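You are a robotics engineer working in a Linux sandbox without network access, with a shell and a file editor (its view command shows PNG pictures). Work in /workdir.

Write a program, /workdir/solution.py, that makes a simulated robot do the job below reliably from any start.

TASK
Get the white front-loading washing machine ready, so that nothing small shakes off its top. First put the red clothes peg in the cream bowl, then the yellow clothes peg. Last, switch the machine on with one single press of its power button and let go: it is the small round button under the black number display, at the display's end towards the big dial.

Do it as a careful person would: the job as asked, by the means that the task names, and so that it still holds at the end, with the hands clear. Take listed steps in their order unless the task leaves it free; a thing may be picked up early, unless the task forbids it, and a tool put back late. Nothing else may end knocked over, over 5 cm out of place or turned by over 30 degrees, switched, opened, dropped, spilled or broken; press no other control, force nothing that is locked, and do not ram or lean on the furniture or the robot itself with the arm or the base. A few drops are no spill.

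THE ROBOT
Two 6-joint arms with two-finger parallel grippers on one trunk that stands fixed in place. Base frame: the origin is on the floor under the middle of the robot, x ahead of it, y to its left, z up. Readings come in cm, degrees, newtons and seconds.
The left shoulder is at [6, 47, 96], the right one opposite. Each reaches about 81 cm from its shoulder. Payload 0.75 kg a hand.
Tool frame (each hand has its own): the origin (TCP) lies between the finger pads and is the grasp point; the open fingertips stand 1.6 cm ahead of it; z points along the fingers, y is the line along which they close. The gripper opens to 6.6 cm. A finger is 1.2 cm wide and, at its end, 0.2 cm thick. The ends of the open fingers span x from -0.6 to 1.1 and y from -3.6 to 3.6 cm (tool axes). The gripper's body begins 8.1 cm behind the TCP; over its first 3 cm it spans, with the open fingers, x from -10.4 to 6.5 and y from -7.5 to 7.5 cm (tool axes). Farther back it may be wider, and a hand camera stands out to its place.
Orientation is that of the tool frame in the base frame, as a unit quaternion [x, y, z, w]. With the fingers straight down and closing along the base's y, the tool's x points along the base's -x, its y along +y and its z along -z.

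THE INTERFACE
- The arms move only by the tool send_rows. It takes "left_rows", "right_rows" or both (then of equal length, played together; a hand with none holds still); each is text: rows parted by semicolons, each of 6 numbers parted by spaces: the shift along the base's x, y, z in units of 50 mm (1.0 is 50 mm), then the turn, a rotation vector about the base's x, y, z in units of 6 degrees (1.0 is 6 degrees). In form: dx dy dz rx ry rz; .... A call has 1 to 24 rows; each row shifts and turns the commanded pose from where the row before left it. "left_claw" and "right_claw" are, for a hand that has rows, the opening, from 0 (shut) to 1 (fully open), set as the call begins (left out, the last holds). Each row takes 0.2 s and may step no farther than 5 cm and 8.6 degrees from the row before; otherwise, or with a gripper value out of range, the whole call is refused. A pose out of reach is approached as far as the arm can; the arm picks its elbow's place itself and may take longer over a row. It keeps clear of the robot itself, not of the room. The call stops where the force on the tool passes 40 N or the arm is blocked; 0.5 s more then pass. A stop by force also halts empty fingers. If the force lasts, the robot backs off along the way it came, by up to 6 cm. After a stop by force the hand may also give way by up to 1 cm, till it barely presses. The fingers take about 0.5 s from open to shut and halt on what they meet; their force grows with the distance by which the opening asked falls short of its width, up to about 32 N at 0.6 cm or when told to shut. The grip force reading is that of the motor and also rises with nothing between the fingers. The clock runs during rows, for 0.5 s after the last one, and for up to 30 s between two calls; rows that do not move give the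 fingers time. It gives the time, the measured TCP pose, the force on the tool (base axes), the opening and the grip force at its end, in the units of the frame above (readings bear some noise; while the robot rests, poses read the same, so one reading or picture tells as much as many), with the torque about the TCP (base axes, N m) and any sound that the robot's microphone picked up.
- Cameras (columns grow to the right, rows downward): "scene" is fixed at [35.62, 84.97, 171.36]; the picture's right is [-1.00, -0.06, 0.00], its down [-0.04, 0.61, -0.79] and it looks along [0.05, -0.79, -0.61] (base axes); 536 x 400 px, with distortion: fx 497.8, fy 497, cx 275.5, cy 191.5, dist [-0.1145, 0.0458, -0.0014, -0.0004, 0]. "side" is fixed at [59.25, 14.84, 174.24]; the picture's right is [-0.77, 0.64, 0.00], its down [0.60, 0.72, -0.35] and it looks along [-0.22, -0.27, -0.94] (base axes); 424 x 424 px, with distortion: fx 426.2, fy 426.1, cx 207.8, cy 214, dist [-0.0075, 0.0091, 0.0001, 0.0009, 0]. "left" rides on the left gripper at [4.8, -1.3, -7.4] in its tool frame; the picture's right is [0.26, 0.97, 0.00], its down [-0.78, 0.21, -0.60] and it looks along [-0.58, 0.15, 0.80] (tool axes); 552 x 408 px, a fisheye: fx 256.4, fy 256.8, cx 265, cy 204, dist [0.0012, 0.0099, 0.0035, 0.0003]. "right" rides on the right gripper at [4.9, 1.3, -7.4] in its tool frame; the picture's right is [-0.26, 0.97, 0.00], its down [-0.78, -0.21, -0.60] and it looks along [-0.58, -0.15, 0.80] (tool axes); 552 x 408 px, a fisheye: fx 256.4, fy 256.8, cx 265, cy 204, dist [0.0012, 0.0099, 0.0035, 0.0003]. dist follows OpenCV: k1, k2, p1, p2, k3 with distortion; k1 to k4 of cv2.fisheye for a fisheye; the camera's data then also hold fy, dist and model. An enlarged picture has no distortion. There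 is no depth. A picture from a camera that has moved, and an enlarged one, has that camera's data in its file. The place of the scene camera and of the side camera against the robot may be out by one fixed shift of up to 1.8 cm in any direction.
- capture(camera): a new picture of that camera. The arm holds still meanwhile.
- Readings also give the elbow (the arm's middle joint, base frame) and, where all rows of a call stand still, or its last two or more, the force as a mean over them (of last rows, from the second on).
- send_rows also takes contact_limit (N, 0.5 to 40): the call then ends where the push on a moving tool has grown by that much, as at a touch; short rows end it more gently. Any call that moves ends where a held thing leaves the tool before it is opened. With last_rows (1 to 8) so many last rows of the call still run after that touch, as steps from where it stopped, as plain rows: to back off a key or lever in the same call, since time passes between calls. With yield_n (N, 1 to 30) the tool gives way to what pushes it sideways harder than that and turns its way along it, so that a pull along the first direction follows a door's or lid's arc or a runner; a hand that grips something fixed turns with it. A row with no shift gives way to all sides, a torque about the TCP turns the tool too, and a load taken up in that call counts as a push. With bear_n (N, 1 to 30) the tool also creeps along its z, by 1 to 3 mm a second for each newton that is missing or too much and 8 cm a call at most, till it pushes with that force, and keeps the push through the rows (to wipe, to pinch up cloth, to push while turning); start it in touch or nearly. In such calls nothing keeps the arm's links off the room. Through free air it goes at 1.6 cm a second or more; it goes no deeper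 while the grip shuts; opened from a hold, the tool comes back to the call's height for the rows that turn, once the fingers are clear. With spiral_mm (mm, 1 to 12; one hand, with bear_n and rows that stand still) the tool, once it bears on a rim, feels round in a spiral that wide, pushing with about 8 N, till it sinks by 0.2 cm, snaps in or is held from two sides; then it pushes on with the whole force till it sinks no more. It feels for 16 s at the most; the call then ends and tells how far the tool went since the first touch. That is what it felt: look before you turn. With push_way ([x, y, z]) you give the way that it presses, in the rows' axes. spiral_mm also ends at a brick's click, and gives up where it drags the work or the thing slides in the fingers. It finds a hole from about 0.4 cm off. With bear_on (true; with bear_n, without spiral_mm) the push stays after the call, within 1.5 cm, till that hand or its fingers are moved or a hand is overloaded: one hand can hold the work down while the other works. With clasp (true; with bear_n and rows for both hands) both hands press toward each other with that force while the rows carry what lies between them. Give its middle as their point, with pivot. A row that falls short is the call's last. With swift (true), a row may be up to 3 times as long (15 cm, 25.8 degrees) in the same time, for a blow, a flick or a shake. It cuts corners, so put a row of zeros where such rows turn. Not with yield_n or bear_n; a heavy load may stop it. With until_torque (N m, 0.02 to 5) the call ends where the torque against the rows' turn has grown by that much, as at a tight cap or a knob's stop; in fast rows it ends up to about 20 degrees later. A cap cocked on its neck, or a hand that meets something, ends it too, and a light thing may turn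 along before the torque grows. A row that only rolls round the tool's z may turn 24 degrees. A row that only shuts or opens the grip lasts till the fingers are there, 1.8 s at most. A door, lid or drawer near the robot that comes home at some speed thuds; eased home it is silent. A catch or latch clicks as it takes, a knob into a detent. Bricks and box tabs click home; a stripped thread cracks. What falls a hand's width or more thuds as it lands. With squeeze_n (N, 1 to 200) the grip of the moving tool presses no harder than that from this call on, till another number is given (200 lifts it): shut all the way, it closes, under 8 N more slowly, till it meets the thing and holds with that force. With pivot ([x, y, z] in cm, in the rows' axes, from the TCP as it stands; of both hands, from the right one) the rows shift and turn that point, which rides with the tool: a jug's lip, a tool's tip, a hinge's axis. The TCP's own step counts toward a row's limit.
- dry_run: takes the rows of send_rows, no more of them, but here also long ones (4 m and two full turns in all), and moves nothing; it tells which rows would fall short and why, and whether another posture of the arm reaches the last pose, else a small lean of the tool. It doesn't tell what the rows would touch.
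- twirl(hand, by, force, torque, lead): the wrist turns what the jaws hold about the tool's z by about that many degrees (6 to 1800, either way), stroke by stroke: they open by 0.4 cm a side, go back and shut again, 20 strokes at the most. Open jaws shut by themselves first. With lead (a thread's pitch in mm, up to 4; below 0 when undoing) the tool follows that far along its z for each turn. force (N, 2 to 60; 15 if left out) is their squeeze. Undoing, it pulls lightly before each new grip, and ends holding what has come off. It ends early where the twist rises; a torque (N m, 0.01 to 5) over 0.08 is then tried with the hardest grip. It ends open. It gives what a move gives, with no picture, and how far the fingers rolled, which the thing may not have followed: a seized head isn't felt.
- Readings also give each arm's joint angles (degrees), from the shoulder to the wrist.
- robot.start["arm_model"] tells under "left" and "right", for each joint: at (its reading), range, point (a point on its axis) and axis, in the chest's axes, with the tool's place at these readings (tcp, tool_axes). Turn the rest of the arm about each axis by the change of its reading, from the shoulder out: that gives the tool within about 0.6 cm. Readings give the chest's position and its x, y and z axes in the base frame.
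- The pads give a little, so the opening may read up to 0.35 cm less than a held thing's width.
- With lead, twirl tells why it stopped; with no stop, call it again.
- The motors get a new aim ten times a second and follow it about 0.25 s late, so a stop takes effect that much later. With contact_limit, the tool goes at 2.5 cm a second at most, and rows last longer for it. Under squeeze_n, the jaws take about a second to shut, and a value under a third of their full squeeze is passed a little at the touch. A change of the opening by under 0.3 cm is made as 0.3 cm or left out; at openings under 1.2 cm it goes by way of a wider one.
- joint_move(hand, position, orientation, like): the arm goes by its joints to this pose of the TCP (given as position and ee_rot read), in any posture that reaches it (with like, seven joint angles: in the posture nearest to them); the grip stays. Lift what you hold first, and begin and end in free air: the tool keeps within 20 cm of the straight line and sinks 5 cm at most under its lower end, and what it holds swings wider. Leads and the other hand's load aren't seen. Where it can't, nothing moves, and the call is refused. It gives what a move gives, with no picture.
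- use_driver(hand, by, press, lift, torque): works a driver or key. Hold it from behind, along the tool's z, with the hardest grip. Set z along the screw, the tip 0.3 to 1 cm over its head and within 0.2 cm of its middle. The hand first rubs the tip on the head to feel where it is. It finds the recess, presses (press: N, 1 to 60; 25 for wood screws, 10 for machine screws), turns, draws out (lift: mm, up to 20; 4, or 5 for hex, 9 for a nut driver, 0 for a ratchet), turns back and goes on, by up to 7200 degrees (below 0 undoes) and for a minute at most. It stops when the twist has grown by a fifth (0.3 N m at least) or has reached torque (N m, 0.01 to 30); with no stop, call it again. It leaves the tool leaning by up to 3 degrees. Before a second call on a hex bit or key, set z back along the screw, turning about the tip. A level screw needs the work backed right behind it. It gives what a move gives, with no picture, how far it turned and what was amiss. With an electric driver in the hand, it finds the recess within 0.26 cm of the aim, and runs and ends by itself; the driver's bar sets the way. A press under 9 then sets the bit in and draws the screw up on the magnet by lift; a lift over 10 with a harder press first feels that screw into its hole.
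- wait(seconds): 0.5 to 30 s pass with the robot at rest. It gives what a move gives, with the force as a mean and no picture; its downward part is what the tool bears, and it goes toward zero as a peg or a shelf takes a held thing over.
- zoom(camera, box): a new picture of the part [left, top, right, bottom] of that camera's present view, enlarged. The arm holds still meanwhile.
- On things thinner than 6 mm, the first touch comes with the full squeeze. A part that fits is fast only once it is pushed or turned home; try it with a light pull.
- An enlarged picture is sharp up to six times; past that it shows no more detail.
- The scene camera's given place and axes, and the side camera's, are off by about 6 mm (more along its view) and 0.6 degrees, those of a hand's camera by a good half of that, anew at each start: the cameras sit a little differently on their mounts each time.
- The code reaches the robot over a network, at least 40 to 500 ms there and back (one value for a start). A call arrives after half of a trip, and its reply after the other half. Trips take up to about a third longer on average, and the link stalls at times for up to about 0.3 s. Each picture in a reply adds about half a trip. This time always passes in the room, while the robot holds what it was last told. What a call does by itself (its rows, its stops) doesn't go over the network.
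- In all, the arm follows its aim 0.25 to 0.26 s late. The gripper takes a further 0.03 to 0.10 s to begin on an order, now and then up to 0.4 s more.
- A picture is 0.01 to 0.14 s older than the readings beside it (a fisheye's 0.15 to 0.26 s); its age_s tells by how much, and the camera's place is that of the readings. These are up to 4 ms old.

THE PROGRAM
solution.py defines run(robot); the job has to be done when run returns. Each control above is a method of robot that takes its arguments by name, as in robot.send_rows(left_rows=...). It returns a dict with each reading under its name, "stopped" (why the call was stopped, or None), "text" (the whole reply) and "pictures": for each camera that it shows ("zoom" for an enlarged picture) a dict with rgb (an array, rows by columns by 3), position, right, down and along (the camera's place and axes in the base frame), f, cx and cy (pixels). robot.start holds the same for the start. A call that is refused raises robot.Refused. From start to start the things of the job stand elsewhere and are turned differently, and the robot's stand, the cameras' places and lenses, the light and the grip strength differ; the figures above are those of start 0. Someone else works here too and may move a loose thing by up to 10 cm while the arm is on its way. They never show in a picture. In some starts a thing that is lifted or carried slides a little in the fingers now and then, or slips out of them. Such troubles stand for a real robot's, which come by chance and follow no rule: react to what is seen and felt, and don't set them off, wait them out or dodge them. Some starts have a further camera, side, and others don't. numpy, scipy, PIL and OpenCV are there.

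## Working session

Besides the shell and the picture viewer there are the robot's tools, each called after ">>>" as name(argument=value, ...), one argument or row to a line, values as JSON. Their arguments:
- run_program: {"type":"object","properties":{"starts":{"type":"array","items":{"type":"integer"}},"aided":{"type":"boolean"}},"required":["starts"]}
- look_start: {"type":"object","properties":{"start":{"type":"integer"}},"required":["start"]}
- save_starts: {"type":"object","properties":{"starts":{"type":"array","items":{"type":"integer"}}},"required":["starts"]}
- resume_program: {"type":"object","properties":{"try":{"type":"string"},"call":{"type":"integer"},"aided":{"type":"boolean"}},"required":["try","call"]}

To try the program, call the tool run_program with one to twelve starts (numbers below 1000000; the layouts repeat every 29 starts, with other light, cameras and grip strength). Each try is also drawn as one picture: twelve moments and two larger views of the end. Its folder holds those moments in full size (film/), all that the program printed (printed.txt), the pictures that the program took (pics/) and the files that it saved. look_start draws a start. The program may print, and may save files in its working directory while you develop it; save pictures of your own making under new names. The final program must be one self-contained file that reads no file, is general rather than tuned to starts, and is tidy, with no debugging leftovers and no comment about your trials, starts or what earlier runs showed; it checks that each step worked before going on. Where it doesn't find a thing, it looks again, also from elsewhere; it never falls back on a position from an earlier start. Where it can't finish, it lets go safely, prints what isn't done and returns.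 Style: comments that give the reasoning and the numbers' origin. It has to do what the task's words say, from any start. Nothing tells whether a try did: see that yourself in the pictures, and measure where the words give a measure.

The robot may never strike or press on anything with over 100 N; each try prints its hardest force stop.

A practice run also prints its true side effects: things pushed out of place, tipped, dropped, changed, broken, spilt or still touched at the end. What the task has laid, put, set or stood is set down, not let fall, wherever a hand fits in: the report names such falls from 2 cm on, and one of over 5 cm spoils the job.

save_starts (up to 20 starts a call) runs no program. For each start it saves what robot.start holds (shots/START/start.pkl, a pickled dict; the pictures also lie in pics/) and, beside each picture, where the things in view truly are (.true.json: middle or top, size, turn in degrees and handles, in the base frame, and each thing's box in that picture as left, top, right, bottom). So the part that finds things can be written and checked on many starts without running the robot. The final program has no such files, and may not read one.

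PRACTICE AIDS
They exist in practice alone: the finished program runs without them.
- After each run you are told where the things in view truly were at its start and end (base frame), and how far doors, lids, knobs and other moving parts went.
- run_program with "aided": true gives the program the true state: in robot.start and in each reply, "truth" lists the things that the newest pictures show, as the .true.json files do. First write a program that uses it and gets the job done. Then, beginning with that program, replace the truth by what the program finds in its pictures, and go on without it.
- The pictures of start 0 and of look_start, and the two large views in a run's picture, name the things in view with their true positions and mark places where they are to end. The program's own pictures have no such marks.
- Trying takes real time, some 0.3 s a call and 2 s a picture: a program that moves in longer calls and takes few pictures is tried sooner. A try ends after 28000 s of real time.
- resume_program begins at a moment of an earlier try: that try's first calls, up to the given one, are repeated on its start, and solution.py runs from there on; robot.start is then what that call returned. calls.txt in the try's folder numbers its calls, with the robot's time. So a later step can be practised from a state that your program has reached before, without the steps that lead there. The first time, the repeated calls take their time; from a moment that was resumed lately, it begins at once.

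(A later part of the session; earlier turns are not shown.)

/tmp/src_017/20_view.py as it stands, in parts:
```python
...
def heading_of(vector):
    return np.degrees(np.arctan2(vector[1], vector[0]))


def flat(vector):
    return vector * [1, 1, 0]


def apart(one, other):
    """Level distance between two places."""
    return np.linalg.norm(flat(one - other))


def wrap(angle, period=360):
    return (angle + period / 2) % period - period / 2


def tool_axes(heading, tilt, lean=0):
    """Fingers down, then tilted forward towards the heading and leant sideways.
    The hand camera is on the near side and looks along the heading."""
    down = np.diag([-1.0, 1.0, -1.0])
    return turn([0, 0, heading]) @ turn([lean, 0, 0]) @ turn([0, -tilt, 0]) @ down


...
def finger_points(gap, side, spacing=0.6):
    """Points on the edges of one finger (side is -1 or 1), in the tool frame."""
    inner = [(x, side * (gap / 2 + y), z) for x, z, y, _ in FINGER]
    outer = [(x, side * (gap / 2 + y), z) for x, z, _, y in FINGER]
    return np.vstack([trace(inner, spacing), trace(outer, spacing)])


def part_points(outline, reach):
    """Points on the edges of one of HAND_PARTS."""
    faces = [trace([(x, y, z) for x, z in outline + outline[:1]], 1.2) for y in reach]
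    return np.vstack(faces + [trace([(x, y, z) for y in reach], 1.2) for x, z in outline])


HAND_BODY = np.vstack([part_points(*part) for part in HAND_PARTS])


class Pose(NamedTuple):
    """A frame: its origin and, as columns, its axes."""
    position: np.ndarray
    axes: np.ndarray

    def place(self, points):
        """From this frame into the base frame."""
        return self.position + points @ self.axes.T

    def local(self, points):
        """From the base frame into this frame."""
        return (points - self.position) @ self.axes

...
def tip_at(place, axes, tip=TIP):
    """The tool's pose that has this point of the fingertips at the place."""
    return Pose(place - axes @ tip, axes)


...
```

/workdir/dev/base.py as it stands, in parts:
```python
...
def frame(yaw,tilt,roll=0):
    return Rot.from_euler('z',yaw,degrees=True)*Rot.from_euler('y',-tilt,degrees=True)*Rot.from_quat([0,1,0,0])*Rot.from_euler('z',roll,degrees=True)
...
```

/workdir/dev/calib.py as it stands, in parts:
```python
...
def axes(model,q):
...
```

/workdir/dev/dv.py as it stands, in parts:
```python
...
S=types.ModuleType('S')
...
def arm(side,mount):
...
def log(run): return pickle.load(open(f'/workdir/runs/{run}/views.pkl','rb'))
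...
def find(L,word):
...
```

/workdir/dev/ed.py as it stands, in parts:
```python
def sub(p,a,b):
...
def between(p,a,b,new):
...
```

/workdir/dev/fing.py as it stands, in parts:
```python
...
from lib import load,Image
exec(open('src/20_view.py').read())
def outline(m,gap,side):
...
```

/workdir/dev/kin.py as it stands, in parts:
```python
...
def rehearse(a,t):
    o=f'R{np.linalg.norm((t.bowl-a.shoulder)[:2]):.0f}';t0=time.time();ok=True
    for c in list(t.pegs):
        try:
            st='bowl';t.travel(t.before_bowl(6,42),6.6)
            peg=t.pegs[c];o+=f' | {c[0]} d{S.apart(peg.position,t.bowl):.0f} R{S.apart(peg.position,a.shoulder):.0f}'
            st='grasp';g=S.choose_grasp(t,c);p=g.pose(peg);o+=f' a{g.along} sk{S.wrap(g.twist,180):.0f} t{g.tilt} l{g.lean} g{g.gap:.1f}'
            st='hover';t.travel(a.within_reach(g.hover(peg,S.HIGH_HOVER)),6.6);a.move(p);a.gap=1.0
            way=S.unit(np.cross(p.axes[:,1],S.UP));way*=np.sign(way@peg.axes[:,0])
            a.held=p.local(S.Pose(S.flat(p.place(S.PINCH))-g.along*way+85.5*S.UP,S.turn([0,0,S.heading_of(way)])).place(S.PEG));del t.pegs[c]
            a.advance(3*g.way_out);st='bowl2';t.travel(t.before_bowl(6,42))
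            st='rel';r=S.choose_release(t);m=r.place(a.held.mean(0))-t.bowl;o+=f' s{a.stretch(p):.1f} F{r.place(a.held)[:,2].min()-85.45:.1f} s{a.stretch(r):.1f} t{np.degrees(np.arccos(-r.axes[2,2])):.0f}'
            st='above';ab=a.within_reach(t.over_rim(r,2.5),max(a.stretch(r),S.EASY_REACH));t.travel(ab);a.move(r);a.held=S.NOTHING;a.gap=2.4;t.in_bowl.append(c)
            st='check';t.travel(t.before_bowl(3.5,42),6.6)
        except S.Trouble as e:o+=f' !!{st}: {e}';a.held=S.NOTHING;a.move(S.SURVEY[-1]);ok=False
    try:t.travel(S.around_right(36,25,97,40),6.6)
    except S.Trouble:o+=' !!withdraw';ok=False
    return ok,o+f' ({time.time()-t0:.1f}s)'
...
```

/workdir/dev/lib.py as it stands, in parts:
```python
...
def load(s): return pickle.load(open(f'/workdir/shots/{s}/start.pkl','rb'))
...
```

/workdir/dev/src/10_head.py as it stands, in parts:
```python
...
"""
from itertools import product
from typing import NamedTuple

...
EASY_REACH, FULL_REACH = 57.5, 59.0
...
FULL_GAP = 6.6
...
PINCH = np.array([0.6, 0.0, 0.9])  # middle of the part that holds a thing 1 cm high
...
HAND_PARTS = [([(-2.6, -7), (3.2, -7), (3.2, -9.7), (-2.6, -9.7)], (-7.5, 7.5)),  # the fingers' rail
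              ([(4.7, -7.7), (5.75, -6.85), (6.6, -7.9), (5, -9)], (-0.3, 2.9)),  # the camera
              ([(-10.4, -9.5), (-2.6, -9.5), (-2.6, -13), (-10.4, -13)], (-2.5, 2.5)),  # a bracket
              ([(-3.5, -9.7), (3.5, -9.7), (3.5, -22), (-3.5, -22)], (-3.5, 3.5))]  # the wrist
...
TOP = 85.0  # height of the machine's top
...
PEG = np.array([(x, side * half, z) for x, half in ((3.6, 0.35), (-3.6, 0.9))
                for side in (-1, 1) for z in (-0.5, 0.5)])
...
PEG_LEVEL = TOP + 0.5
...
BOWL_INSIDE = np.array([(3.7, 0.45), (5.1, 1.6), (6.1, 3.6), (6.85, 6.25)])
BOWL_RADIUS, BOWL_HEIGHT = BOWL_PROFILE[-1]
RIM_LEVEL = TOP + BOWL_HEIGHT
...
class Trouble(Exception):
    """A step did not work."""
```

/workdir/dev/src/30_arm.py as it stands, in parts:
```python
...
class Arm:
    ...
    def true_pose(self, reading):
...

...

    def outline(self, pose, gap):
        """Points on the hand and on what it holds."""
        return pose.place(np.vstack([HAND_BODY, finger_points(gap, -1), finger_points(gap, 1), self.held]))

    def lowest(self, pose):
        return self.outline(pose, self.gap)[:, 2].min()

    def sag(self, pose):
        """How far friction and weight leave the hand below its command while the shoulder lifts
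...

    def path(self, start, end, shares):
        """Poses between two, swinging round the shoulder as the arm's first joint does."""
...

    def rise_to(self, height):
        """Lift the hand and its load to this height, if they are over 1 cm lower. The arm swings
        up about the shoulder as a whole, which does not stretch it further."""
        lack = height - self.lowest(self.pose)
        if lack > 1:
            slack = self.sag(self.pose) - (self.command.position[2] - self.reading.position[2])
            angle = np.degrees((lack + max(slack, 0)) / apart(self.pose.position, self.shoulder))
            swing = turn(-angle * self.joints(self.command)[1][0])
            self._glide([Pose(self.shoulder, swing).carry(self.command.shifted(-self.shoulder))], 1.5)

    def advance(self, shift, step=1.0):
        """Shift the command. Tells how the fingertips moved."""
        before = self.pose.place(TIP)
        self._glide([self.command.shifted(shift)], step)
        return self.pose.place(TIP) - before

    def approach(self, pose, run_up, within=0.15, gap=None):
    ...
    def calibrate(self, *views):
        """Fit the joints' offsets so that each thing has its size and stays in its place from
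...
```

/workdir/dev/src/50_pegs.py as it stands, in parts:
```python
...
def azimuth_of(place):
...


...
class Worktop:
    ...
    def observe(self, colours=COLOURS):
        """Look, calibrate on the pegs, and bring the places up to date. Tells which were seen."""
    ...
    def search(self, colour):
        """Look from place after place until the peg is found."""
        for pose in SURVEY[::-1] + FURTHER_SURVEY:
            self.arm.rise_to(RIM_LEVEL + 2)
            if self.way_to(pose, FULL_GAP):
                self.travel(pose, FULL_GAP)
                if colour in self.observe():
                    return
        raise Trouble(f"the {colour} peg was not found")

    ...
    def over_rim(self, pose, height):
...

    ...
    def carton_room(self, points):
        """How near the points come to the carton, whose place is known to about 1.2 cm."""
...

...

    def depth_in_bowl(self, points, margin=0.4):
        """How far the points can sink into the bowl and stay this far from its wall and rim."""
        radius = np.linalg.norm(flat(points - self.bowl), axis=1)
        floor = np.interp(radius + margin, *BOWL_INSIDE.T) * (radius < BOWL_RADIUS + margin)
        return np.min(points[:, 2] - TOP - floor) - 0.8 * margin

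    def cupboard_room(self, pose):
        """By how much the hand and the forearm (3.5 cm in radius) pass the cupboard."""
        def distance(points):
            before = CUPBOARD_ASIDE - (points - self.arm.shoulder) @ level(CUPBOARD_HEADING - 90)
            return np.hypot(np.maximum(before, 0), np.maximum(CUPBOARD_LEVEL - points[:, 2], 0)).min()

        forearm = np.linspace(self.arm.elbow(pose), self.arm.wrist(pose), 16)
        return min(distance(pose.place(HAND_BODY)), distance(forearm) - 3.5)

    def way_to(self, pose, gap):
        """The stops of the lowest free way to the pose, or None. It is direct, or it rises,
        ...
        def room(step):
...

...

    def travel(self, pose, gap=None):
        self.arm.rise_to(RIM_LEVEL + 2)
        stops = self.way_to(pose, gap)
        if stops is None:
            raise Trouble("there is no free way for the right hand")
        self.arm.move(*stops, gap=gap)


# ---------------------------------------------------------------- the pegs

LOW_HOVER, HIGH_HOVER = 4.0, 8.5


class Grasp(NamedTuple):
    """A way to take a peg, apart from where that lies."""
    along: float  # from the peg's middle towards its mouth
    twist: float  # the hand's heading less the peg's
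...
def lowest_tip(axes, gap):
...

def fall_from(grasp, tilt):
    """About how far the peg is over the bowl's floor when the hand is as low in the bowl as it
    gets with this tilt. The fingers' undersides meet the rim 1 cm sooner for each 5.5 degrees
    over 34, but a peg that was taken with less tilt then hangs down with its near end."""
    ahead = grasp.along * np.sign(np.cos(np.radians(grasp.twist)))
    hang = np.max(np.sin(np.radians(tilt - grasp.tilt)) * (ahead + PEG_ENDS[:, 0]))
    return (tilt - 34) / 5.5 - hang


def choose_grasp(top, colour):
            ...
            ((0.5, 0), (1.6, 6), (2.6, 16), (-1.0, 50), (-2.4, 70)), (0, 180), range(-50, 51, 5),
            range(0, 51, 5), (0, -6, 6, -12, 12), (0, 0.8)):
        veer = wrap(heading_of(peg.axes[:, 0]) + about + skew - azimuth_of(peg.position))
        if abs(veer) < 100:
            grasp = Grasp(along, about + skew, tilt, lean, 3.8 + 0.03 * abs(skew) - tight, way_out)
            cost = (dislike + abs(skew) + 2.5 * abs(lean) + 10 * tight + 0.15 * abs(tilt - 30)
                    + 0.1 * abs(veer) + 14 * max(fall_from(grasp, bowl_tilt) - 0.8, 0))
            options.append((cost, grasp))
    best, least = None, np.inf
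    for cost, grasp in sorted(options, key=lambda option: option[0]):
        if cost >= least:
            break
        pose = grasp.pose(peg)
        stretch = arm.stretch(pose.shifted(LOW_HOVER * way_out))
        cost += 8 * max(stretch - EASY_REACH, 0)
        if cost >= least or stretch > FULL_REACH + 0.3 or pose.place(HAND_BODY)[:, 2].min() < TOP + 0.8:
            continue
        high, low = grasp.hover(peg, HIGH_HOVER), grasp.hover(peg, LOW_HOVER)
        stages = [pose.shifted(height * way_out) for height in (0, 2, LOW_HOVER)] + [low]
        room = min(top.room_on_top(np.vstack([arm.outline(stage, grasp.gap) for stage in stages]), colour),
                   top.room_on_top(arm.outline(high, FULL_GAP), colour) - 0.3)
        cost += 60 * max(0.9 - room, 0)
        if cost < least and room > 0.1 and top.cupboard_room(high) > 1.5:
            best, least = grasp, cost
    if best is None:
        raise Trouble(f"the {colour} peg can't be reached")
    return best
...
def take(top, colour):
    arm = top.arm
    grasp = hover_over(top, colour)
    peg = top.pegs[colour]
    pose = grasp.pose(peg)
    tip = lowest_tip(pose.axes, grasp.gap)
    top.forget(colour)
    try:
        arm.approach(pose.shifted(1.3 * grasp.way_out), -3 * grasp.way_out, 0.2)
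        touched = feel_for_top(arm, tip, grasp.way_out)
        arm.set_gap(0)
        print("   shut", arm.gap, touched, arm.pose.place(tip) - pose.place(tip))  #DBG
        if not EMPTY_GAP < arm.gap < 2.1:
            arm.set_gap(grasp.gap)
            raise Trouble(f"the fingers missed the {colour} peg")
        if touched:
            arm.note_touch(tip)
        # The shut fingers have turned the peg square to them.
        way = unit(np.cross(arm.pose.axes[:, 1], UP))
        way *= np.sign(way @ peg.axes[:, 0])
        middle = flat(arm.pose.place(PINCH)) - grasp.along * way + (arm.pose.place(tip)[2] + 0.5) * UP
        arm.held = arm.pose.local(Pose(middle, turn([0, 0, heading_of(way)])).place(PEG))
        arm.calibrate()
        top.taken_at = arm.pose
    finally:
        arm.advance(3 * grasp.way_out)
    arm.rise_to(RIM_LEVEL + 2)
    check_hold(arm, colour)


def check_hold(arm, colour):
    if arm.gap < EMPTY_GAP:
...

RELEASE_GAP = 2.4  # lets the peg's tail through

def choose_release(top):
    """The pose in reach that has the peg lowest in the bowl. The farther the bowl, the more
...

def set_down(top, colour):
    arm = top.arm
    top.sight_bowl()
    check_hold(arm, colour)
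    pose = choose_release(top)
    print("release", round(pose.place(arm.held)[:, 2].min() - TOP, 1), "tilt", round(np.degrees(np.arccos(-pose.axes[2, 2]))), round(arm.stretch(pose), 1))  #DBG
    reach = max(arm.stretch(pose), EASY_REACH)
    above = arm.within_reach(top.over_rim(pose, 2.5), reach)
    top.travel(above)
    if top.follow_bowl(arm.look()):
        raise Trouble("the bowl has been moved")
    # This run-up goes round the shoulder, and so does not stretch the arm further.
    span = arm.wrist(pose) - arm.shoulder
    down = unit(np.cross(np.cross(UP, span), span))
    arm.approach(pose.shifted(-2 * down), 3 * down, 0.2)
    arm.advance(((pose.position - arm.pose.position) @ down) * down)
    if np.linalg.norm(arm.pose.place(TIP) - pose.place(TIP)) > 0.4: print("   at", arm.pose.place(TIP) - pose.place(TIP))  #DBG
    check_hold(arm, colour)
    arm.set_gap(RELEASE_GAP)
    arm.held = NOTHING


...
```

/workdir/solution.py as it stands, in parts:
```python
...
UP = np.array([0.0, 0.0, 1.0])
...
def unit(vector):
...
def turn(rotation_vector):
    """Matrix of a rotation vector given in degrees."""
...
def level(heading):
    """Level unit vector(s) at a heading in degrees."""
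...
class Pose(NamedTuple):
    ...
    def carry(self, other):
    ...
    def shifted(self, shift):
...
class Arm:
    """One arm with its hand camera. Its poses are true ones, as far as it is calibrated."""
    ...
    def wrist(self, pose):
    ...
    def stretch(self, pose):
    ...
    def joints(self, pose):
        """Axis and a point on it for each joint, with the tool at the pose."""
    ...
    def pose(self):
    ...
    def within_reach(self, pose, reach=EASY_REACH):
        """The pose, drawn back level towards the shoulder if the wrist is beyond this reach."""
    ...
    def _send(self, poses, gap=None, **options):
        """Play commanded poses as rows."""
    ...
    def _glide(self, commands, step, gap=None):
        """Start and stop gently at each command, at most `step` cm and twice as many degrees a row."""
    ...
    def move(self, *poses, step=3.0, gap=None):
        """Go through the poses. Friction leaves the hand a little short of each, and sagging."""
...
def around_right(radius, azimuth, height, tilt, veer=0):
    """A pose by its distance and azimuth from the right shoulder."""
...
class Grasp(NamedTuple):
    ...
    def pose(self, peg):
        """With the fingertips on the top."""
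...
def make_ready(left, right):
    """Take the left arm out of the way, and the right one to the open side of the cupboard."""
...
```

View /workdir/runs/018_start12/film.png

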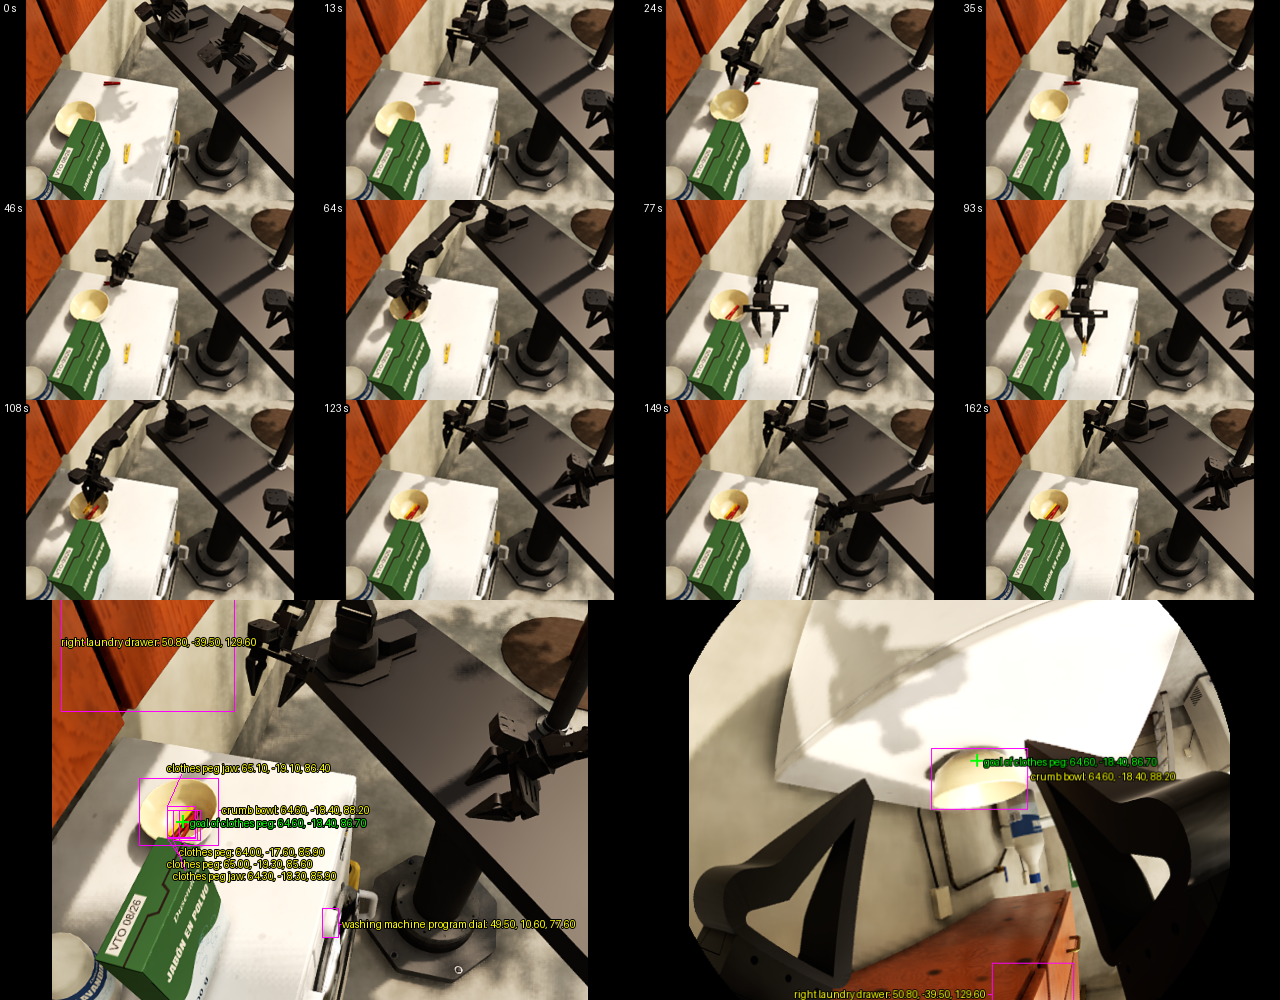

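```bash
cd /workdir/dev
cat > falls.py <<'E'
from dv import *
import sys
from scipy.spatial.transform import Rotation as R
for run in sys.argv[1:]:
    M=pickle.load(open(f'/workdir/runs/{run}/moves.pkl','rb'));L=log(run);o=run
    for m in M:
        if m['k'].get('right_claw') is not None and abs(m['k']['right_claw']*6.6-S.RELEASE_GAP)<.01:
            l=[l for l in L if l['n']<m['n']][-1];a=arm('right',l['mount']);a.offsets=l['offsets']
            p0=a.true_pose(S.Pose(*l['reading']));p1=a.true_pose(S.Pose(np.array(m['right_position']),R.from_quat(m['right_ee_rot']).as_matrix()))
            T=[t for t in l['truth'] if t['name'].startswith('clothes peg') and np.linalg.norm(np.array(t['centre'])-p0.position)<5]
            nx=[l for l in L if l['n']>m['n']][0];B=np.array(find([nx],'bowl')['centre'])
            after=[t['centre'][2] for t in nx['truth'] if t['name']=='clothes peg' and S.apart(np.array(t['centre']),B)<6]
            c=np.mean([p1.place(p0.local(np.array(t['centre']))) for t in T],axis=0)
            o+=f' | centre z {c[2]:.1f} r {S.apart(c,B):.1f} after {after} heard {m.get("heard")}'
    print(o)
E
python3 falls.py $(cd ../runs; ls -d 018* 017_start22 017_start19)
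```

```text
017_start19 | centre z 86.3 r 0.4 after [85.9] heard None | centre z 87.5 r 0.5 after [86.0, 86.9] heard None
017_start22 | centre z 89.2 r 1.1 after [85.6] heard None | centre z 89.1 r 1.2 after [85.6, 86.6] heard None
018_start10 | centre z 89.1 r 2.1 after [85.6] heard None | centre z 89.6 r 2.1 after [85.6, 86.8] heard None
018_start11 | centre z 87.1 r 0.4 after [85.9] heard None | centre z 88.1 r 2.2 after [86.0, 86.6] heard None
018_start12 | centre z 86.8 r 0.5 after [85.9] heard None | centre z 88.1 r 0.4 after [85.9, 85.6] heard None
018_start13 | centre z 87.4 r 0.8 after [85.9] heard None | centre z 87.6 r 0.5 after [85.9, 85.9] heard None
018_start2 | centre z 88.3 r 0.8 after [85.6] heard None | centre z 88.8 r 2.1 after [85.6, 85.9] heard None
018_start22 | centre z 89.3 r 1.2 after [85.9] heard None | centre z 89.1 r 0.9 after [85.9, 85.9] heard None
018_start3 | centre z 89.3 r 1.5 after [85.6] heard None | centre z 89.4 r 2.1 after [85.6, 86.6] heard None
018_start6 | centre z 87.0 r 1.1 after [85.9] heard None | centre z 87.5 r 0.8 after [85.9, 85.9] heard None
018_start7 | centre z 86.5 r 0.1 after [85.9] heard None | centre z 87.3 r 0.1 after [85.9, 87.0] heard None
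018_start8 | centre z 88.3 r 2.2 after [85.9] heard None | centre z 88.4 r 1.1 after [85.9, 86.6] heard None
```

```bash
cd /workdir/dev
cat > /tmp/x.py <<'E'
def run(robot):
    np.set_printoptions(precision=1,suppress=True,linewidth=200)
    left, arm = Arm(robot,'left'), Arm(robot,'right')
    make_ready(left,arm)
    base=around_right(74,36,96,52)
    def at(reach): return arm.within_reach(base.shifted(10*level(36)),reach)
    def swung(pose,angle): return Pose(arm.shoulder,turn(-angle*arm.joints(pose)[1][0])).carry(pose.shifted(-arm.shoulder))
    def out(pose,d): return pose.shifted(d*unit(arm.wrist(pose)-arm.shoulder))
    def ease(n): return (1-np.cos(np.pi*np.arange(1,n+1)/n))/2
    def riseA(): arm._glide([swung(arm.command,7)],1.5)
    def riseB():
        c=arm.command;P=[out(swung(c,7*s),0.3*np.sqrt(s)) for s in ease(7)];arm._send(P+P[-1:])
    def riseC():
        c=arm.command;arm._glide([out(swung(c,7),0.4)],1.5)
    def riseD():
        c=arm.command;arm._glide([arm.within_reach(c.shifted(9*UP),arm.stretch(c)+0.3)],1.5)
    def backA(): arm._glide([arm.command.shifted(-10*level(36)+8*level(-54))],3)
    def backQ():
        p=arm.within_reach(arm.command,56.0);arm._send([p,p])
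    for name,rise,back in (('A',riseA,backA),('BQ',riseB,backQ),('CQ',riseC,backQ),('DQ',riseD,backQ),('C',riseC,backA)):
        res=''
        for k in range(6):
            st='go'
            try:
                arm.move(at(54).shifted(3*UP),at(58.9).shifted(3*UP),at(58.9))
                z=arm.reading.position[2]
                st='rise';rise();dz=arm.reading.position[2]-z;s=arm.stretch(arm.reading);f=np.linalg.norm(arm.reply['right_force'])
                st='back';back();res+=f' ok({dz:.1f},{s:.1f},{f:.0f},{arm.reading.position[2]-z:.1f})'
            except Trouble: res+=' STOP-'+st
            for _ in range(4):
                try: arm.move(at(52).shifted(4*UP),step=4.5);break
                except Trouble: pass
        print(name,res)
E
cat src/*.py /tmp/x.py | grep -v '#DBG' > ../solution.py
```

```text
(no output)
```

>>> run_program(
  starts=[12,22],
  aided=true,
)

```text
start 12: the program ran to its end; ended at 219 s after 117 calls; force stops 27, the hardest at 40 N; side effects: none; picture: runs/019_start12/film.png
truly, at the start (base frame, cm): clothes peg middle [52.0, -28.2, 85.5], turned 149.0 degrees; crumb bowl middle [71.0, -15.6, 88.2], turned 125.0 degrees; clothes peg middle [61.2, 3.6, 85.5], turned 57.0 degrees; washing machine power button middle [39.2, -1.0, 76.0], slid to -0.0 (shut 0.0, open 0.2); clothes peg jaw middle [51.5, -28.8, 85.5], turned to -0.0 degrees (shut 0.0, open 14.0); washing machine start button middle [31.7, -8.4, 76.0], slid to -0.0 (shut 0.0, open 0.2); right laundry drawer middle [50.8, -39.5, 129.6], slid to 0.0 (shut 0.0, open 21.8); washing machine program dial middle [49.5, 10.6, 77.6], turned to 0.0 degrees (shut 0.0, open 315.0); clothes peg jaw middle [60.6, 4.1, 85.5], turned to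 -0.0 degrees (shut 0.0, open 14.0)
truly, at the end (base frame, cm): clothes peg middle [52.0, -28.2, 85.5], turned 149.0 degrees; crumb bowl middle [71.0, -15.6, 88.2], turned 125.0 degrees; clothes peg middle [61.2, 3.6, 85.5], turned 57.0 degrees; washing machine power button middle [39.2, -1.0, 76.0], slid to -0.0 (shut 0.0, open 0.2); clothes peg jaw middle [60.6, 4.1, 85.5], turned to -0.0 degrees (shut 0.0, open 14.0); washing powder box middle [73.7, 8.3, 97.5], turned -135.0 degrees; clothes peg jaw middle [51.5, -28.8, 85.5], turned to -0.0 degrees (shut 0.0, open 14.0); washing machine program dial middle [49.5, 10.6, 77.6], turned to 0.0 degrees (shut 0.0, open 315.0); bleach bottle middle [89.1, 4.2, 97.5], turned -135.0 degrees; washing machine soap drawer middle [68.8, 16.9, 77.0], slid to 0.0 (shut 0.0, open 20.0); washing machine start button middle [31.7, -8.4, 76.0], slid to -0.0 (shut 0.0, open 0.2)
truly, parts that move: washing machine power button slides from 0 (shut) to 2 (open) mm: -0 at the start, -0 to -0 on the way, -0 at the end; clothes peg jaw turns from 0 (shut) to 14 (open) degrees: -0 at the start, -0 to -0 on the way, -0 at the end; washing machine start button slides from 0 (shut) to 2 (open) mm: -0 at the start, -0 to -0 on the way, -0 at the end; right laundry drawer slides from 0 (shut) to 218 (open) mm: 0 at the start, 0 to 0 on the way, 0 at the end; washing machine program dial turns from 0 (shut) to 315 (open) degrees: 0 at the start, 0 to 0 on the way, 0 at the end; clothes peg jaw turns from 0 (shut) to 14 (open) degrees: -0 at the start, -0 to -0 on the way, -0 at the end; washing machine soap drawer slides from 0 (shut) to 200 (open) mm: 0 at the start, 0 to 0 on the way, 0 at the end; left laundry drawer slides from 0 (shut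) to 218 (open) mm: 0 at the start, 0 to 0 on the way, 0 at the end
A  STOP-rise STOP-rise STOP-rise STOP-rise STOP-rise STOP-rise
BQ  STOP-rise ok(6.7,59.4,11,7.6) STOP-back STOP-back ok(5.9,59.3,11,6.6) ok(6.3,59.5,12,7.0)
CQ  ok(7.9,59.5,14,8.2) ok(6.4,59.4,11,7.2) STOP-back ok(6.0,59.5,12,6.7) ok(6.8,59.4,12,7.9) ok(6.0,59.6,12,6.5)
DQ  STOP-rise STOP-rise STOP-rise ok(6.3,59.5,11,6.8) STOP-rise ok(6.3,59.2,12,7.2)
C  STOP-back STOP-rise STOP-back STOP-back STOP-back STOP-back

start 22: the program ran to its end; ended at 254 s after 118 calls; force stops 4, the hardest at 40 N; side effects: none; picture: runs/019_start22/film.png
truly, at the start (base frame, cm): clothes peg middle [53.0, -17.4, 85.5], turned 41.0 degrees; crumb bowl middle [69.7, -9.1, 88.2], turned -70.0 degrees; clothes peg middle [58.6, 2.4, 85.5], turned -26.0 degrees; washing machine power button middle [39.2, -1.0, 76.0], slid to -0.0 (shut 0.0, open 0.2); clothes peg jaw middle [52.6, -16.7, 85.5], turned to -0.0 degrees (shut 0.0, open 14.0); washing machine start button middle [31.7, -8.4, 76.0], slid to -0.0 (shut 0.0, open 0.2); right laundry drawer middle [50.8, -39.5, 129.6], slid to 0.0 (shut 0.0, open 21.8); clothes peg jaw middle [59.1, 3.1, 85.5], turned to -0.0 degrees (shut 0.0, open 14.0); washing machine program dial middle [49.5, 10.6, 77.6], turned to 0.0 degrees (shut 0.0, open 315.0)
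truly, at the end (base frame, cm): clothes peg middle [53.0, -17.4, 85.5], turned 41.0 degrees; crumb bowl middle [69.7, -9.1, 88.2], turned -70.0 degrees; clothes peg middle [58.6, 2.4, 85.5], turned -26.0 degrees; washing machine power button middle [39.2, -1.0, 76.0], slid to -0.0 (shut 0.0, open 0.2); clothes peg jaw middle [52.6, -16.7, 85.5], turned to -0.0 degrees (shut 0.0, open 14.0); clothes peg jaw middle [59.1, 3.1, 85.5], turned to -0.0 degrees (shut 0.0, open 14.0); washing powder box middle [74.8, 18.2, 97.5], turned -135.0 degrees; washing machine program dial middle [49.5, 10.6, 77.6], turned to 0.0 degrees (shut 0.0, open 315.0); bleach bottle middle [89.1, 4.2, 97.5], turned -135.0 degrees; washing machine soap drawer middle [68.8, 16.9, 77.0], slid to 0.0 (shut 0.0, open 20.0); washing machine start button middle [31.7, -8.4, 76.0], slid to -0.0 (shut 0.0, open 0.2); right laundry drawer middle [50.8, -39.5, 129.6], slid to 0.0 (shut 0.0, open 21.8)
truly, parts that move: washing machine power button slides from 0 (shut) to 2 (open) mm: -0 at the start, -0 to -0 on the way, -0 at the end; clothes peg jaw turns from 0 (shut) to 14 (open) degrees: -0 at the start, -0 to -0 on the way, -0 at the end; washing machine start button slides from 0 (shut) to 2 (open) mm: -0 at the start, -0 to -0 on the way, -0 at the end; right laundry drawer slides from 0 (shut) to 218 (open) mm: 0 at the start, 0 to 0 on the way, 0 at the end; clothes peg jaw turns from 0 (shut) to 14 (open) degrees: -0 at the start, -0 to -0 on the way, -0 at the end; washing machine program dial turns from 0 (shut) to 315 (open) degrees: 0 at the start, 0 to 0 on the way, 0 at the end; washing machine soap drawer slides from 0 (shut) to 200 (open) mm: 0 at the start, 0 to 0 on the way,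 0 at the end; left laundry drawer slides from 0 (shut) to 218 (open) mm: 0 at the start, 0 to 0 on the way, 0 at the end
A  ok(6.2,58.8,16,7.6) ok(6.1,58.8,21,7.5) STOP-rise STOP-rise ok(6.3,59.0,7,7.9) STOP-rise
BQ  ok(6.1,59.3,9,7.2) ok(5.4,59.3,10,6.5) ok(5.9,59.3,11,6.8) ok(5.9,59.4,11,6.8) STOP-rise ok(6.7,59.3,29,7.4)
CQ  ok(5.7,59.4,12,6.7) ok(5.9,59.5,17,6.8) ok(6.9,59.4,8,7.8) ok(5.6,59.4,7,6.3) ok(6.1,59.4,9,6.8) ok(6.2,59.4,9,6.7)
DQ  ok(6.2,59.2,10,7.3) ok(5.7,59.2,10,6.9) ok(6.0,59.2,12,6.8) ok(5.8,59.1,9,6.8) ok(6.4,59.3,12,7.2) ok(6.4,59.3,10,7.4)
C  ok(5.3,59.4,10,6.8) ok(6.5,59.3,12,8.0) ok(6.3,59.3,12,7.7) ok(5.8,59.3,11,7.5) ok(5.9,59.4,12,7.1) ok(5.5,59.3,10,7.0)
```

```bash
cd /workdir/dev
cat > /tmp/e.py <<'E'
import sys; sys.path.insert(0,'/workdir/dev')
from ed import *
between('30_arm.py','''    def rise_to(self''','''    def advance(''','''    def rise_to(self, height):
        """Swing up about the shoulder until the hand and its load are about this high, and draw
        back if the arm is stretched. Friction reads highest when the shoulder lifts while a nearly
        straight elbow bends. So the elbow first straightens a little, and then bends in one row."""
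        lack = max(height - self.lowest(self.pose), 0)
        stretched = self.stretch(self.command) > EASY_REACH + 0.6
        if lack > 1 or stretched:
            slack = max(self.sag(self.pose) + self.reading.position[2] - self.command.position[2], 0)
            angle = np.degrees((lack + slack) / apart(self.pose.position, self.shoulder))
            swing = Pose(self.shoulder, turn(-angle * self.joints(self.command)[1][0]))
            raised = swing.carry(self.command.shifted(-self.shoulder))
            self._glide([raised.shifted(0.4 * unit(self.wrist(raised) - self.shoulder))], 1.5)
        if stretched:
            self._send([self.within_reach(self.command, EASY_REACH - 1.5)] * 2)

''')
between('30_arm.py','''    def outline(self''','''    def lowest(''','''    def outline(self, pose, gap):
        """Points on the hand and on what it holds."""
        return pose.place(np.vstack([hand_points(gap), self.held]))

''')
sub('20_view.py','''HAND_BODY = np.vstack([part_points(*part) for part in HAND_PARTS])
''','''HAND_BODY = np.vstack([part_points(*part) for part in HAND_PARTS])


@lru_cache
def hand_points(gap):
    return np.vstack([HAND_BODY, finger_points(gap, -1), finger_points(gap, 1)])
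''')
sub('10_head.py','''from itertools import product
''','''from functools import lru_cache
from itertools import product
''')
P='50_pegs.py'
between(P,'''    def depth_in_bowl(''','''    def cupboard_room''','''    def depth_in_bowl(self, points):
        """How far the points can sink into the bowl and stay 0.3 to 0.4 cm clear of it,
        and of a peg that lies in it."""
        radius = np.linalg.norm(flat(points - self.bowl), axis=-1)
        floor = np.maximum(np.interp(radius + 0.4, *BOWL_INSIDE.T), BOWL_INSIDE[0, 1] + len(self.in_bowl))
        return np.min(points[..., 2] - TOP - floor * (radius < BOWL_RADIUS + 0.4), axis=-1) - 0.3

''')
between(P,'''    def travel(self''','''# ---------------------------------------------------------------- the pegs''','''    def travel(self, pose, gap=None):
        """Go to the pose by a free way. Where the arm is so stretched that friction alone
        can stop it, it sets out again twice."""
        for tries_left in (2, 1, 0):
            try:
                self.arm.rise_to(RIM_LEVEL + 2)
                stops = self.way_to(pose, gap)
                if stops is None:
                    raise Trouble("there is no free way for the right hand")
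                return self.arm.move(*stops, gap=gap)
            except Trouble:
                if not tries_left or self.arm.stretch(self.arm.reading) < EASY_REACH - 1:
                    raise


''')
between(P,'''def fall_from(''','''    best, least = None, np.inf
    for cost, grasp in sorted''','''def peg_in_hand(pose, grasp, peg):
    """The peg's corners in the tool frame. The shut fingers have turned it square to them."""
    way = unit(np.cross(pose.axes[:, 1], UP))
    way *= np.sign(way @ peg.axes[:, 0])
    height = pose.place(lowest_tip(pose.axes, grasp.gap))[2] + 0.5
    middle = flat(pose.place(PINCH)) - grasp.along * way + height * UP
    return pose.local(Pose(middle, turn([0, 0, heading_of(way)])).place(PEG))


class Releases:
    """The poses in reach that have the fingers as deep in the bowl as they go. The farther the
    bowl, the more the hand has to tilt, and the sooner the fingers' undersides near the rim."""

    def __init__(self, top):
        self.top, arm, found = top, top.arm, []
        for tilt, veer, beyond in product(range(20, 67, 2), (0, -20, 20), np.arange(-4, 3.3, 0.4)):
            heading = azimuth_of(top.bowl) + veer
            pose = tip_at(top.bowl + beyond * level(heading) + 10 * UP, tool_axes(heading, tilt))
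            points = pose.place(hand_points(RELEASE_GAP))
            pose = pose.shifted(-top.depth_in_bowl(points) * UP)
            if (arm.stretch(pose) < FULL_REACH and top.carton_room(points) > 0.5
                    and top.cupboard_room(top.over_rim(pose, 2.5)) > 1.5):
                found.append((*pose, 0.01 * abs(veer) + 0.2 * max(arm.stretch(pose) - EASY_REACH, 0)))
        if not found:
            raise Trouble("the bowl is out of reach")
        self.positions, self.axes, self.dislikes = map(np.array, zip(*found))

    def best(self, held):
        """The pose that has a held peg lowest and well inside, and how far its middle then falls."""
        points = self.positions[:, None] + held @ self.axes.transpose(0, 2, 1)
        lifts = np.maximum(-self.top.depth_in_bowl(points), 0)
        falls = points[..., 2].mean(axis=1) + lifts - (PEG_LEVEL + BOWL_INSIDE[0, 1])
        widest = np.linalg.norm(flat(points - self.top.bowl), axis=-1).max(axis=1)
        best = np.argmin(falls + self.dislikes + 0.15 * widest + 3 * np.maximum(widest - 6.2, 0))
        return Pose(self.positions[best] + lifts[best] * UP, self.axes[best]), falls[best]


def grasp_options(top, peg):
    """Grasps with what speaks against each, the plainest first. Best is square across the
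    spring, since squeezing the tail opens the peg. But for a far bowl, a peg taken by its end
    with the hand upright hangs lower when the hand tilts. A far peg that lies crosswise
    has to be taken askew: the fingers straighten it as they shut."""
    releases, options = Releases(top), []
    # From under the bowl's overhang, the way out slants away from the bowl.
    slant = np.clip((11 - apart(peg.position, top.bowl)) / 5, 0, 0.7)
    way_out = UP + slant * unit(flat(peg.position - top.bowl))
    for (along, dislike), about, tilt in product(
            ((0.5, 0), (1.5, 4), (2.4, 10), (-1.0, 40), (-2.4, 80)), (0, 180), range(0, 51, 5)):
        square = Grasp(along, about, tilt, 0, 3.8, way_out)
        fall = releases.best(peg_in_hand(square.pose(peg), square, peg))[1]
        dislike += 0.15 * abs(tilt - 30) + 14 * max(fall - 1.4, 0) + 25 * max(fall - 3.2, 0)
        for skew, lean, tight in product(range(-50, 51, 5), (0, -6, 6, -12, 12), (0, 0.8)):
            veer = wrap(heading_of(peg.axes[:, 0]) + about + skew - azimuth_of(peg.position))
            if abs(veer) < 100:
                grasp = Grasp(along, about + skew, tilt, lean, 3.8 + 0.03 * abs(skew) - tight, way_out)
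                options.append((dislike + abs(skew) + 2.5 * abs(lean) + 10 * tight + 0.1 * abs(veer), grasp))
    return sorted(options, key=lambda option: option[0])


def choose_grasp(top, colour):
    """The best grasp that is in reach and has room."""
    arm, peg = top.arm, top.pegs[colour]
''')
sub(P,'''in sorted(options, key=lambda option: option[0]):
        if cost >= least''','''in grasp_options(top, peg):
        if cost >= least''')
sub(P,'''arm.stretch(pose.shifted(LOW_HOVER * way_out))''','''arm.stretch(pose.shifted(LOW_HOVER * grasp.way_out))''')
sub(P,'''[pose.shifted(height * way_out) for''','''[pose.shifted(height * grasp.way_out) for''')
between(P,'''        # The shut fingers have turned the peg square to them.
        way''','''        arm.calibrate()
        top.taken_at''','''        arm.held = peg_in_hand(arm.pose, grasp, peg)
''')
sub(P,'''    arm.rise_to(RIM_LEVEL + 2)
    check_hold(arm, colour)


def check_hold''','''    check_hold(arm, colour)


def check_hold''')
between(P,'''RELEASE_GAP = 2.4''','''def set_down(''','')
sub(P,'''LOW_HOVER, HIGH_HOVER = 4.0, 8.5
''','''LOW_HOVER, HIGH_HOVER = 4.0, 8.5
RELEASE_GAP = 2.2  # lets the peg's tail through
''')
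sub(P,'''    pose = choose_release(top)
''','''    pose = Releases(top).best(arm.held)[0]
''')
sub(P,'''print("release", round(pose.place(arm.held)[:, 2].min() - TOP, 1),''','''print("release", round(pose.place(arm.held)[:, 2].mean() - TOP, 1),''')
sub(P,'''3 * down, 0.2)''','''3 * down, 0.4)''')
sub(P,'''            self.arm.rise_to(RIM_LEVEL + 2)
            if self.way_to(pose, FULL_GAP):
                self.travel(pose, FULL_GAP)
                if colour in self.observe():
                    return
''','''            with suppress(Trouble):  # a place that the hand can't get to is left out
                self.travel(pose, FULL_GAP)
            if colour in self.observe():
                return
''')
sub('10_head.py','''from functools''','''from contextlib import suppress
from functools''')
s=open('/workdir/dev/kin.py').read()
a=s.index("            way=S.unit(");b=s.index("            a.advance(3*g")
s=s[:a]+"            a.held=S.peg_in_hand(p,g,peg);del t.pegs[c]\n"+s[b:]
s=s.replace("r=S.choose_release(t);","r,fall=S.Releases(t).best(a.held);").replace("F{r.place(a.held)[:,2].min()-85.45:.1f}","F{fall:.1f} r{np.hypot(*m[:2]):.1f}")
open('/workdir/dev/kin.py','w').write(s)
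E
python3 /tmp/e.py; ./build.sh dev; python3 kin.py
```

```text
1280 ../solution.py
0 R71 | r d22 R50 a0.5 sk0 t30 l0 g3.8 s41.6 F1.9 r0.9 s58.3 t46 | y d15 R62 a0.5 sk0 t35 l0 g3.8 s52.6 F2.0 r0.9 s58.3 t46 (2.0s)
1 R76 | r d21 R55 a2.4 sk-20 t15 l0 g4.4 s55.6 F3.0 r0.1 s58.6 t64 | y d19 R67 a1.5 sk0 t40 l0 g3.8 s56.7 F4.1 r0.4 s58.6 t62 (1.7s)
2 R73 | r d23 R51 a1.5 sk0 t15 l0 g3.8 s50.9 F2.5 r0.3 s58.5 t54 | y d13 R69 a0.5 sk0 t45 l0 g3.8 s54.5 F3.5 r1.8 s58.5 t54 (1.7s)
3 R74 | r d24 R51 a1.5 sk0 t15 l0 g3.8 s49.1 F2.5 r0.3 s58.7 t54 | y d22 R64 a0.5 sk10 t45 l0 g4.1 s57.0 F3.5 r1.8 s58.7 t54 (1.7s)
4 R68 | r d17 R51 a0.5 sk0 t30 l0 g3.8 s42.4 F0.7 r0.2 s57.7 t34 | y d11 R67 a0.5 sk-5 t35 l-12 g3.9 s56.1 F1.4 r0.3 s57.5 t34 (2.4s)
5 R71 | r d22 R50 a0.5 sk0 t30 l0 g3.8 s40.2 F2.2 r1.9 s58.5 t46 (0.9s)
6 R72 | r d19 R54 a0.5 sk0 t30 l0 g3.8 s44.8 F2.9 r1.5 s58.7 t48 | y d19 R63 a0.5 sk0 t35 l0 g3.8 s56.3 F2.6 r0.5 s58.7 t48 (1.7s)
7 R65 | r d15 R50 a0.5 sk0 t30 l0 g3.8 s49.9 F0.6 r0.2 s57.9 t26 | y d12 R59 a1.5 sk0 t25 l0 g3.8 s51.5 F1.4 r0.6 s57.6 t24 (2.4s)
8 R71 | r d21 R51 a0.5 sk0 t30 l0 g3.8 s42.4 F2.2 r1.9 s58.4 t46 | y d16 R60 a0.5 sk10 t50 l0 g4.1 s57.0 F2.3 r1.1 s58.9 t42 (1.9s)
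9 R72 | y d15 R69 a0.5 sk-5 t40 l0 g3.9 s56.7 F2.7 r0.5 s58.6 t48 (0.9s)
10 R73 | r d20 R53 a0.5 sk0 t30 l0 g3.8 s52.6 F3.2 r1.1 s58.8 t48 | y d18 R65 a0.5 sk-20 t45 l0 g4.4 s56.2 F3.1 r1.1 s58.8 t48 (1.8s)
11 R71 | r d18 R55 a0.5 sk0 t30 l0 g3.8 s56.4 F1.7 r0.1 s58.8 t40 | y d14 R68 a0.5 sk-40 t35 l-12 g5.0 s56.4 F1.7 r1.2 s58.8 t40 (2.5s)
12 R72 | r d23 R49 a0.5 sk0 t30 l0 g3.8 s44.7 F2.5 r1.9 s58.8 t48 | y d22 R75 a-1.0 sk0 t50 l0 g3.8 s58.8 F2.8 r1.5 s58.7 t46 (2.0s)
13 R70 | r d20 R51 a0.5 sk0 t30 l0 g3.8 s42.8 F1.2 r0.5 s58.9 t40 | y d16 R70 a0.5 sk0 t45 l0 g3.8 s56.8 F1.6 r0.5 s58.9 t40 (2.1s)
14 R71 | r d26 R46 a0.5 sk5 t30 l0 g3.9 s49.1 F2.2 r1.9 s58.5 t46 | y d23 R51 a0.5 sk0 t35 l0 g3.8 s53.7 F2.0 r0.9 s58.5 t46 (2.1s)
15 R75 | r d20 R55 a-1.0 sk0 t10 l0 g3.8 s54.2 F3.2 r0.8 s58.8 t58 | y d15 R67 a0.5 sk10 t50 l0 g4.1 s56.9 F4.2 r0.6 s58.5 t50 (1.7s)
16 R68 | r d24 R45 a0.5 sk0 t5 l0 g3.8 s45.8 F2.0 r0.1 s57.9 t34 | y d16 R68 a0.5 sk0 t40 l0 g3.8 s55.6 F1.3 r0.5 s56.6 t40 (2.5s)
17 R75 | r d21 R57 a0.5 sk0 t40 l0 g3.8 s47.7 F4.2 r0.5 s58.9 t50 | y d20 R64 a2.4 sk-5 t35 l0 g3.9 s56.9 F3.1 r0.8 s58.7 t60 (1.6s)
18 R74 | r d20 R55 a1.5 sk0 t15 l0 g3.8 s56.2 F2.5 r0.3 s58.6 t54 | y d18 R63 a0.5 sk5 t50 l0 g3.9 s56.7 F3.5 r1.8 s58.6 t54 (1.8s)
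19 R68 | r d23 R46 a0.5 sk0 t30 l0 g3.8 s37.5 F0.7 r0.2 s58.4 t34 | y d13 R73 a1.5 sk-40 t50 l0 g5.0 s57.8 F2.3 r0.4 s57.1 t34 (2.8s)
20 R72 | r d19 R53 a0.5 sk0 t15 l0 g3.8 s51.2 F2.7 r1.9 s58.9 t48 | y d14 R73 a1.5 sk-5 t50 l0 g3.9 s56.4 F3.1 r0.8 s58.9 t42 (1.8s)
21 R66 | r d17 R49 a0.5 sk0 t20 l0 g3.8 s51.5 F0.7 r0.4 s58.0 t26 | y d14 R68 a0.5 sk0 t45 l0 g3.8 s57.6 F1.6 r0.5 s54.4 t40 (2.4s)
22 R74 | r d19 R55 a1.5 sk0 t15 l0 g3.8 s53.0 F2.7 r0.3 s58.7 t56 | y d16 R73 a0.5 sk50 t50 l0 g5.3 s58.3 F3.6 r0.8 s58.7 t56 (1.8s)
23 R71 | r d25 R47 a0.5 sk0 t30 l0 g3.8 s40.3 F1.8 r1.1 s58.9 t40 | y d21 R64 a0.5 sk0 t35 l0 g3.8 s53.6 F1.7 r0.1 s58.9 t40 (2.0s)
24 R75 | r d24 R51 a2.4 sk0 t20 l0 g3.8 s47.8 F2.6 r0.4 s58.8 t60 | y d18 R66 a2.4 sk5 t40 l0 g3.9 s57.0 F3.3 r0.9 s58.8 t60 (1.4s)
25 R73 | r d19 R55 a1.5 sk0 t20 l0 g3.8 s50.7 F2.3 r0.2 s58.5 t52 | y d16 R72 a0.5 sk40 t50 l0 g5.0 s57.1 F3.1 r1.0 s58.8 t48 (1.7s)
26 R71 | r d25 R47 a0.5 sk0 t30 l0 g3.8 s43.4 F1.8 r1.1 s58.9 t40 | y d22 R68 a0.5 sk0 t50 l0 g3.8 s57.4 F2.0 r1.1 s58.9 t40 (1.8s)
27 R68 | r d22 R46 a0.5 sk0 t30 l0 g3.8 s37.1 F0.7 r0.2 s57.6 t34 | y d16 R56 a0.5 sk0 t30 l0 g3.8 s48.1 F1.4 r0.4 s57.6 t32 (2.2s)
28 R63 | r d20 R45 a0.5 sk0 t30 l0 g3.8 s36.9 F0.6 r0.2 s55.9 t26 | y d14 R55 a0.5 sk0 t30 l0 g3.8 s46.0 F1.3 r0.4 s54.2 t30 (2.5s)
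```

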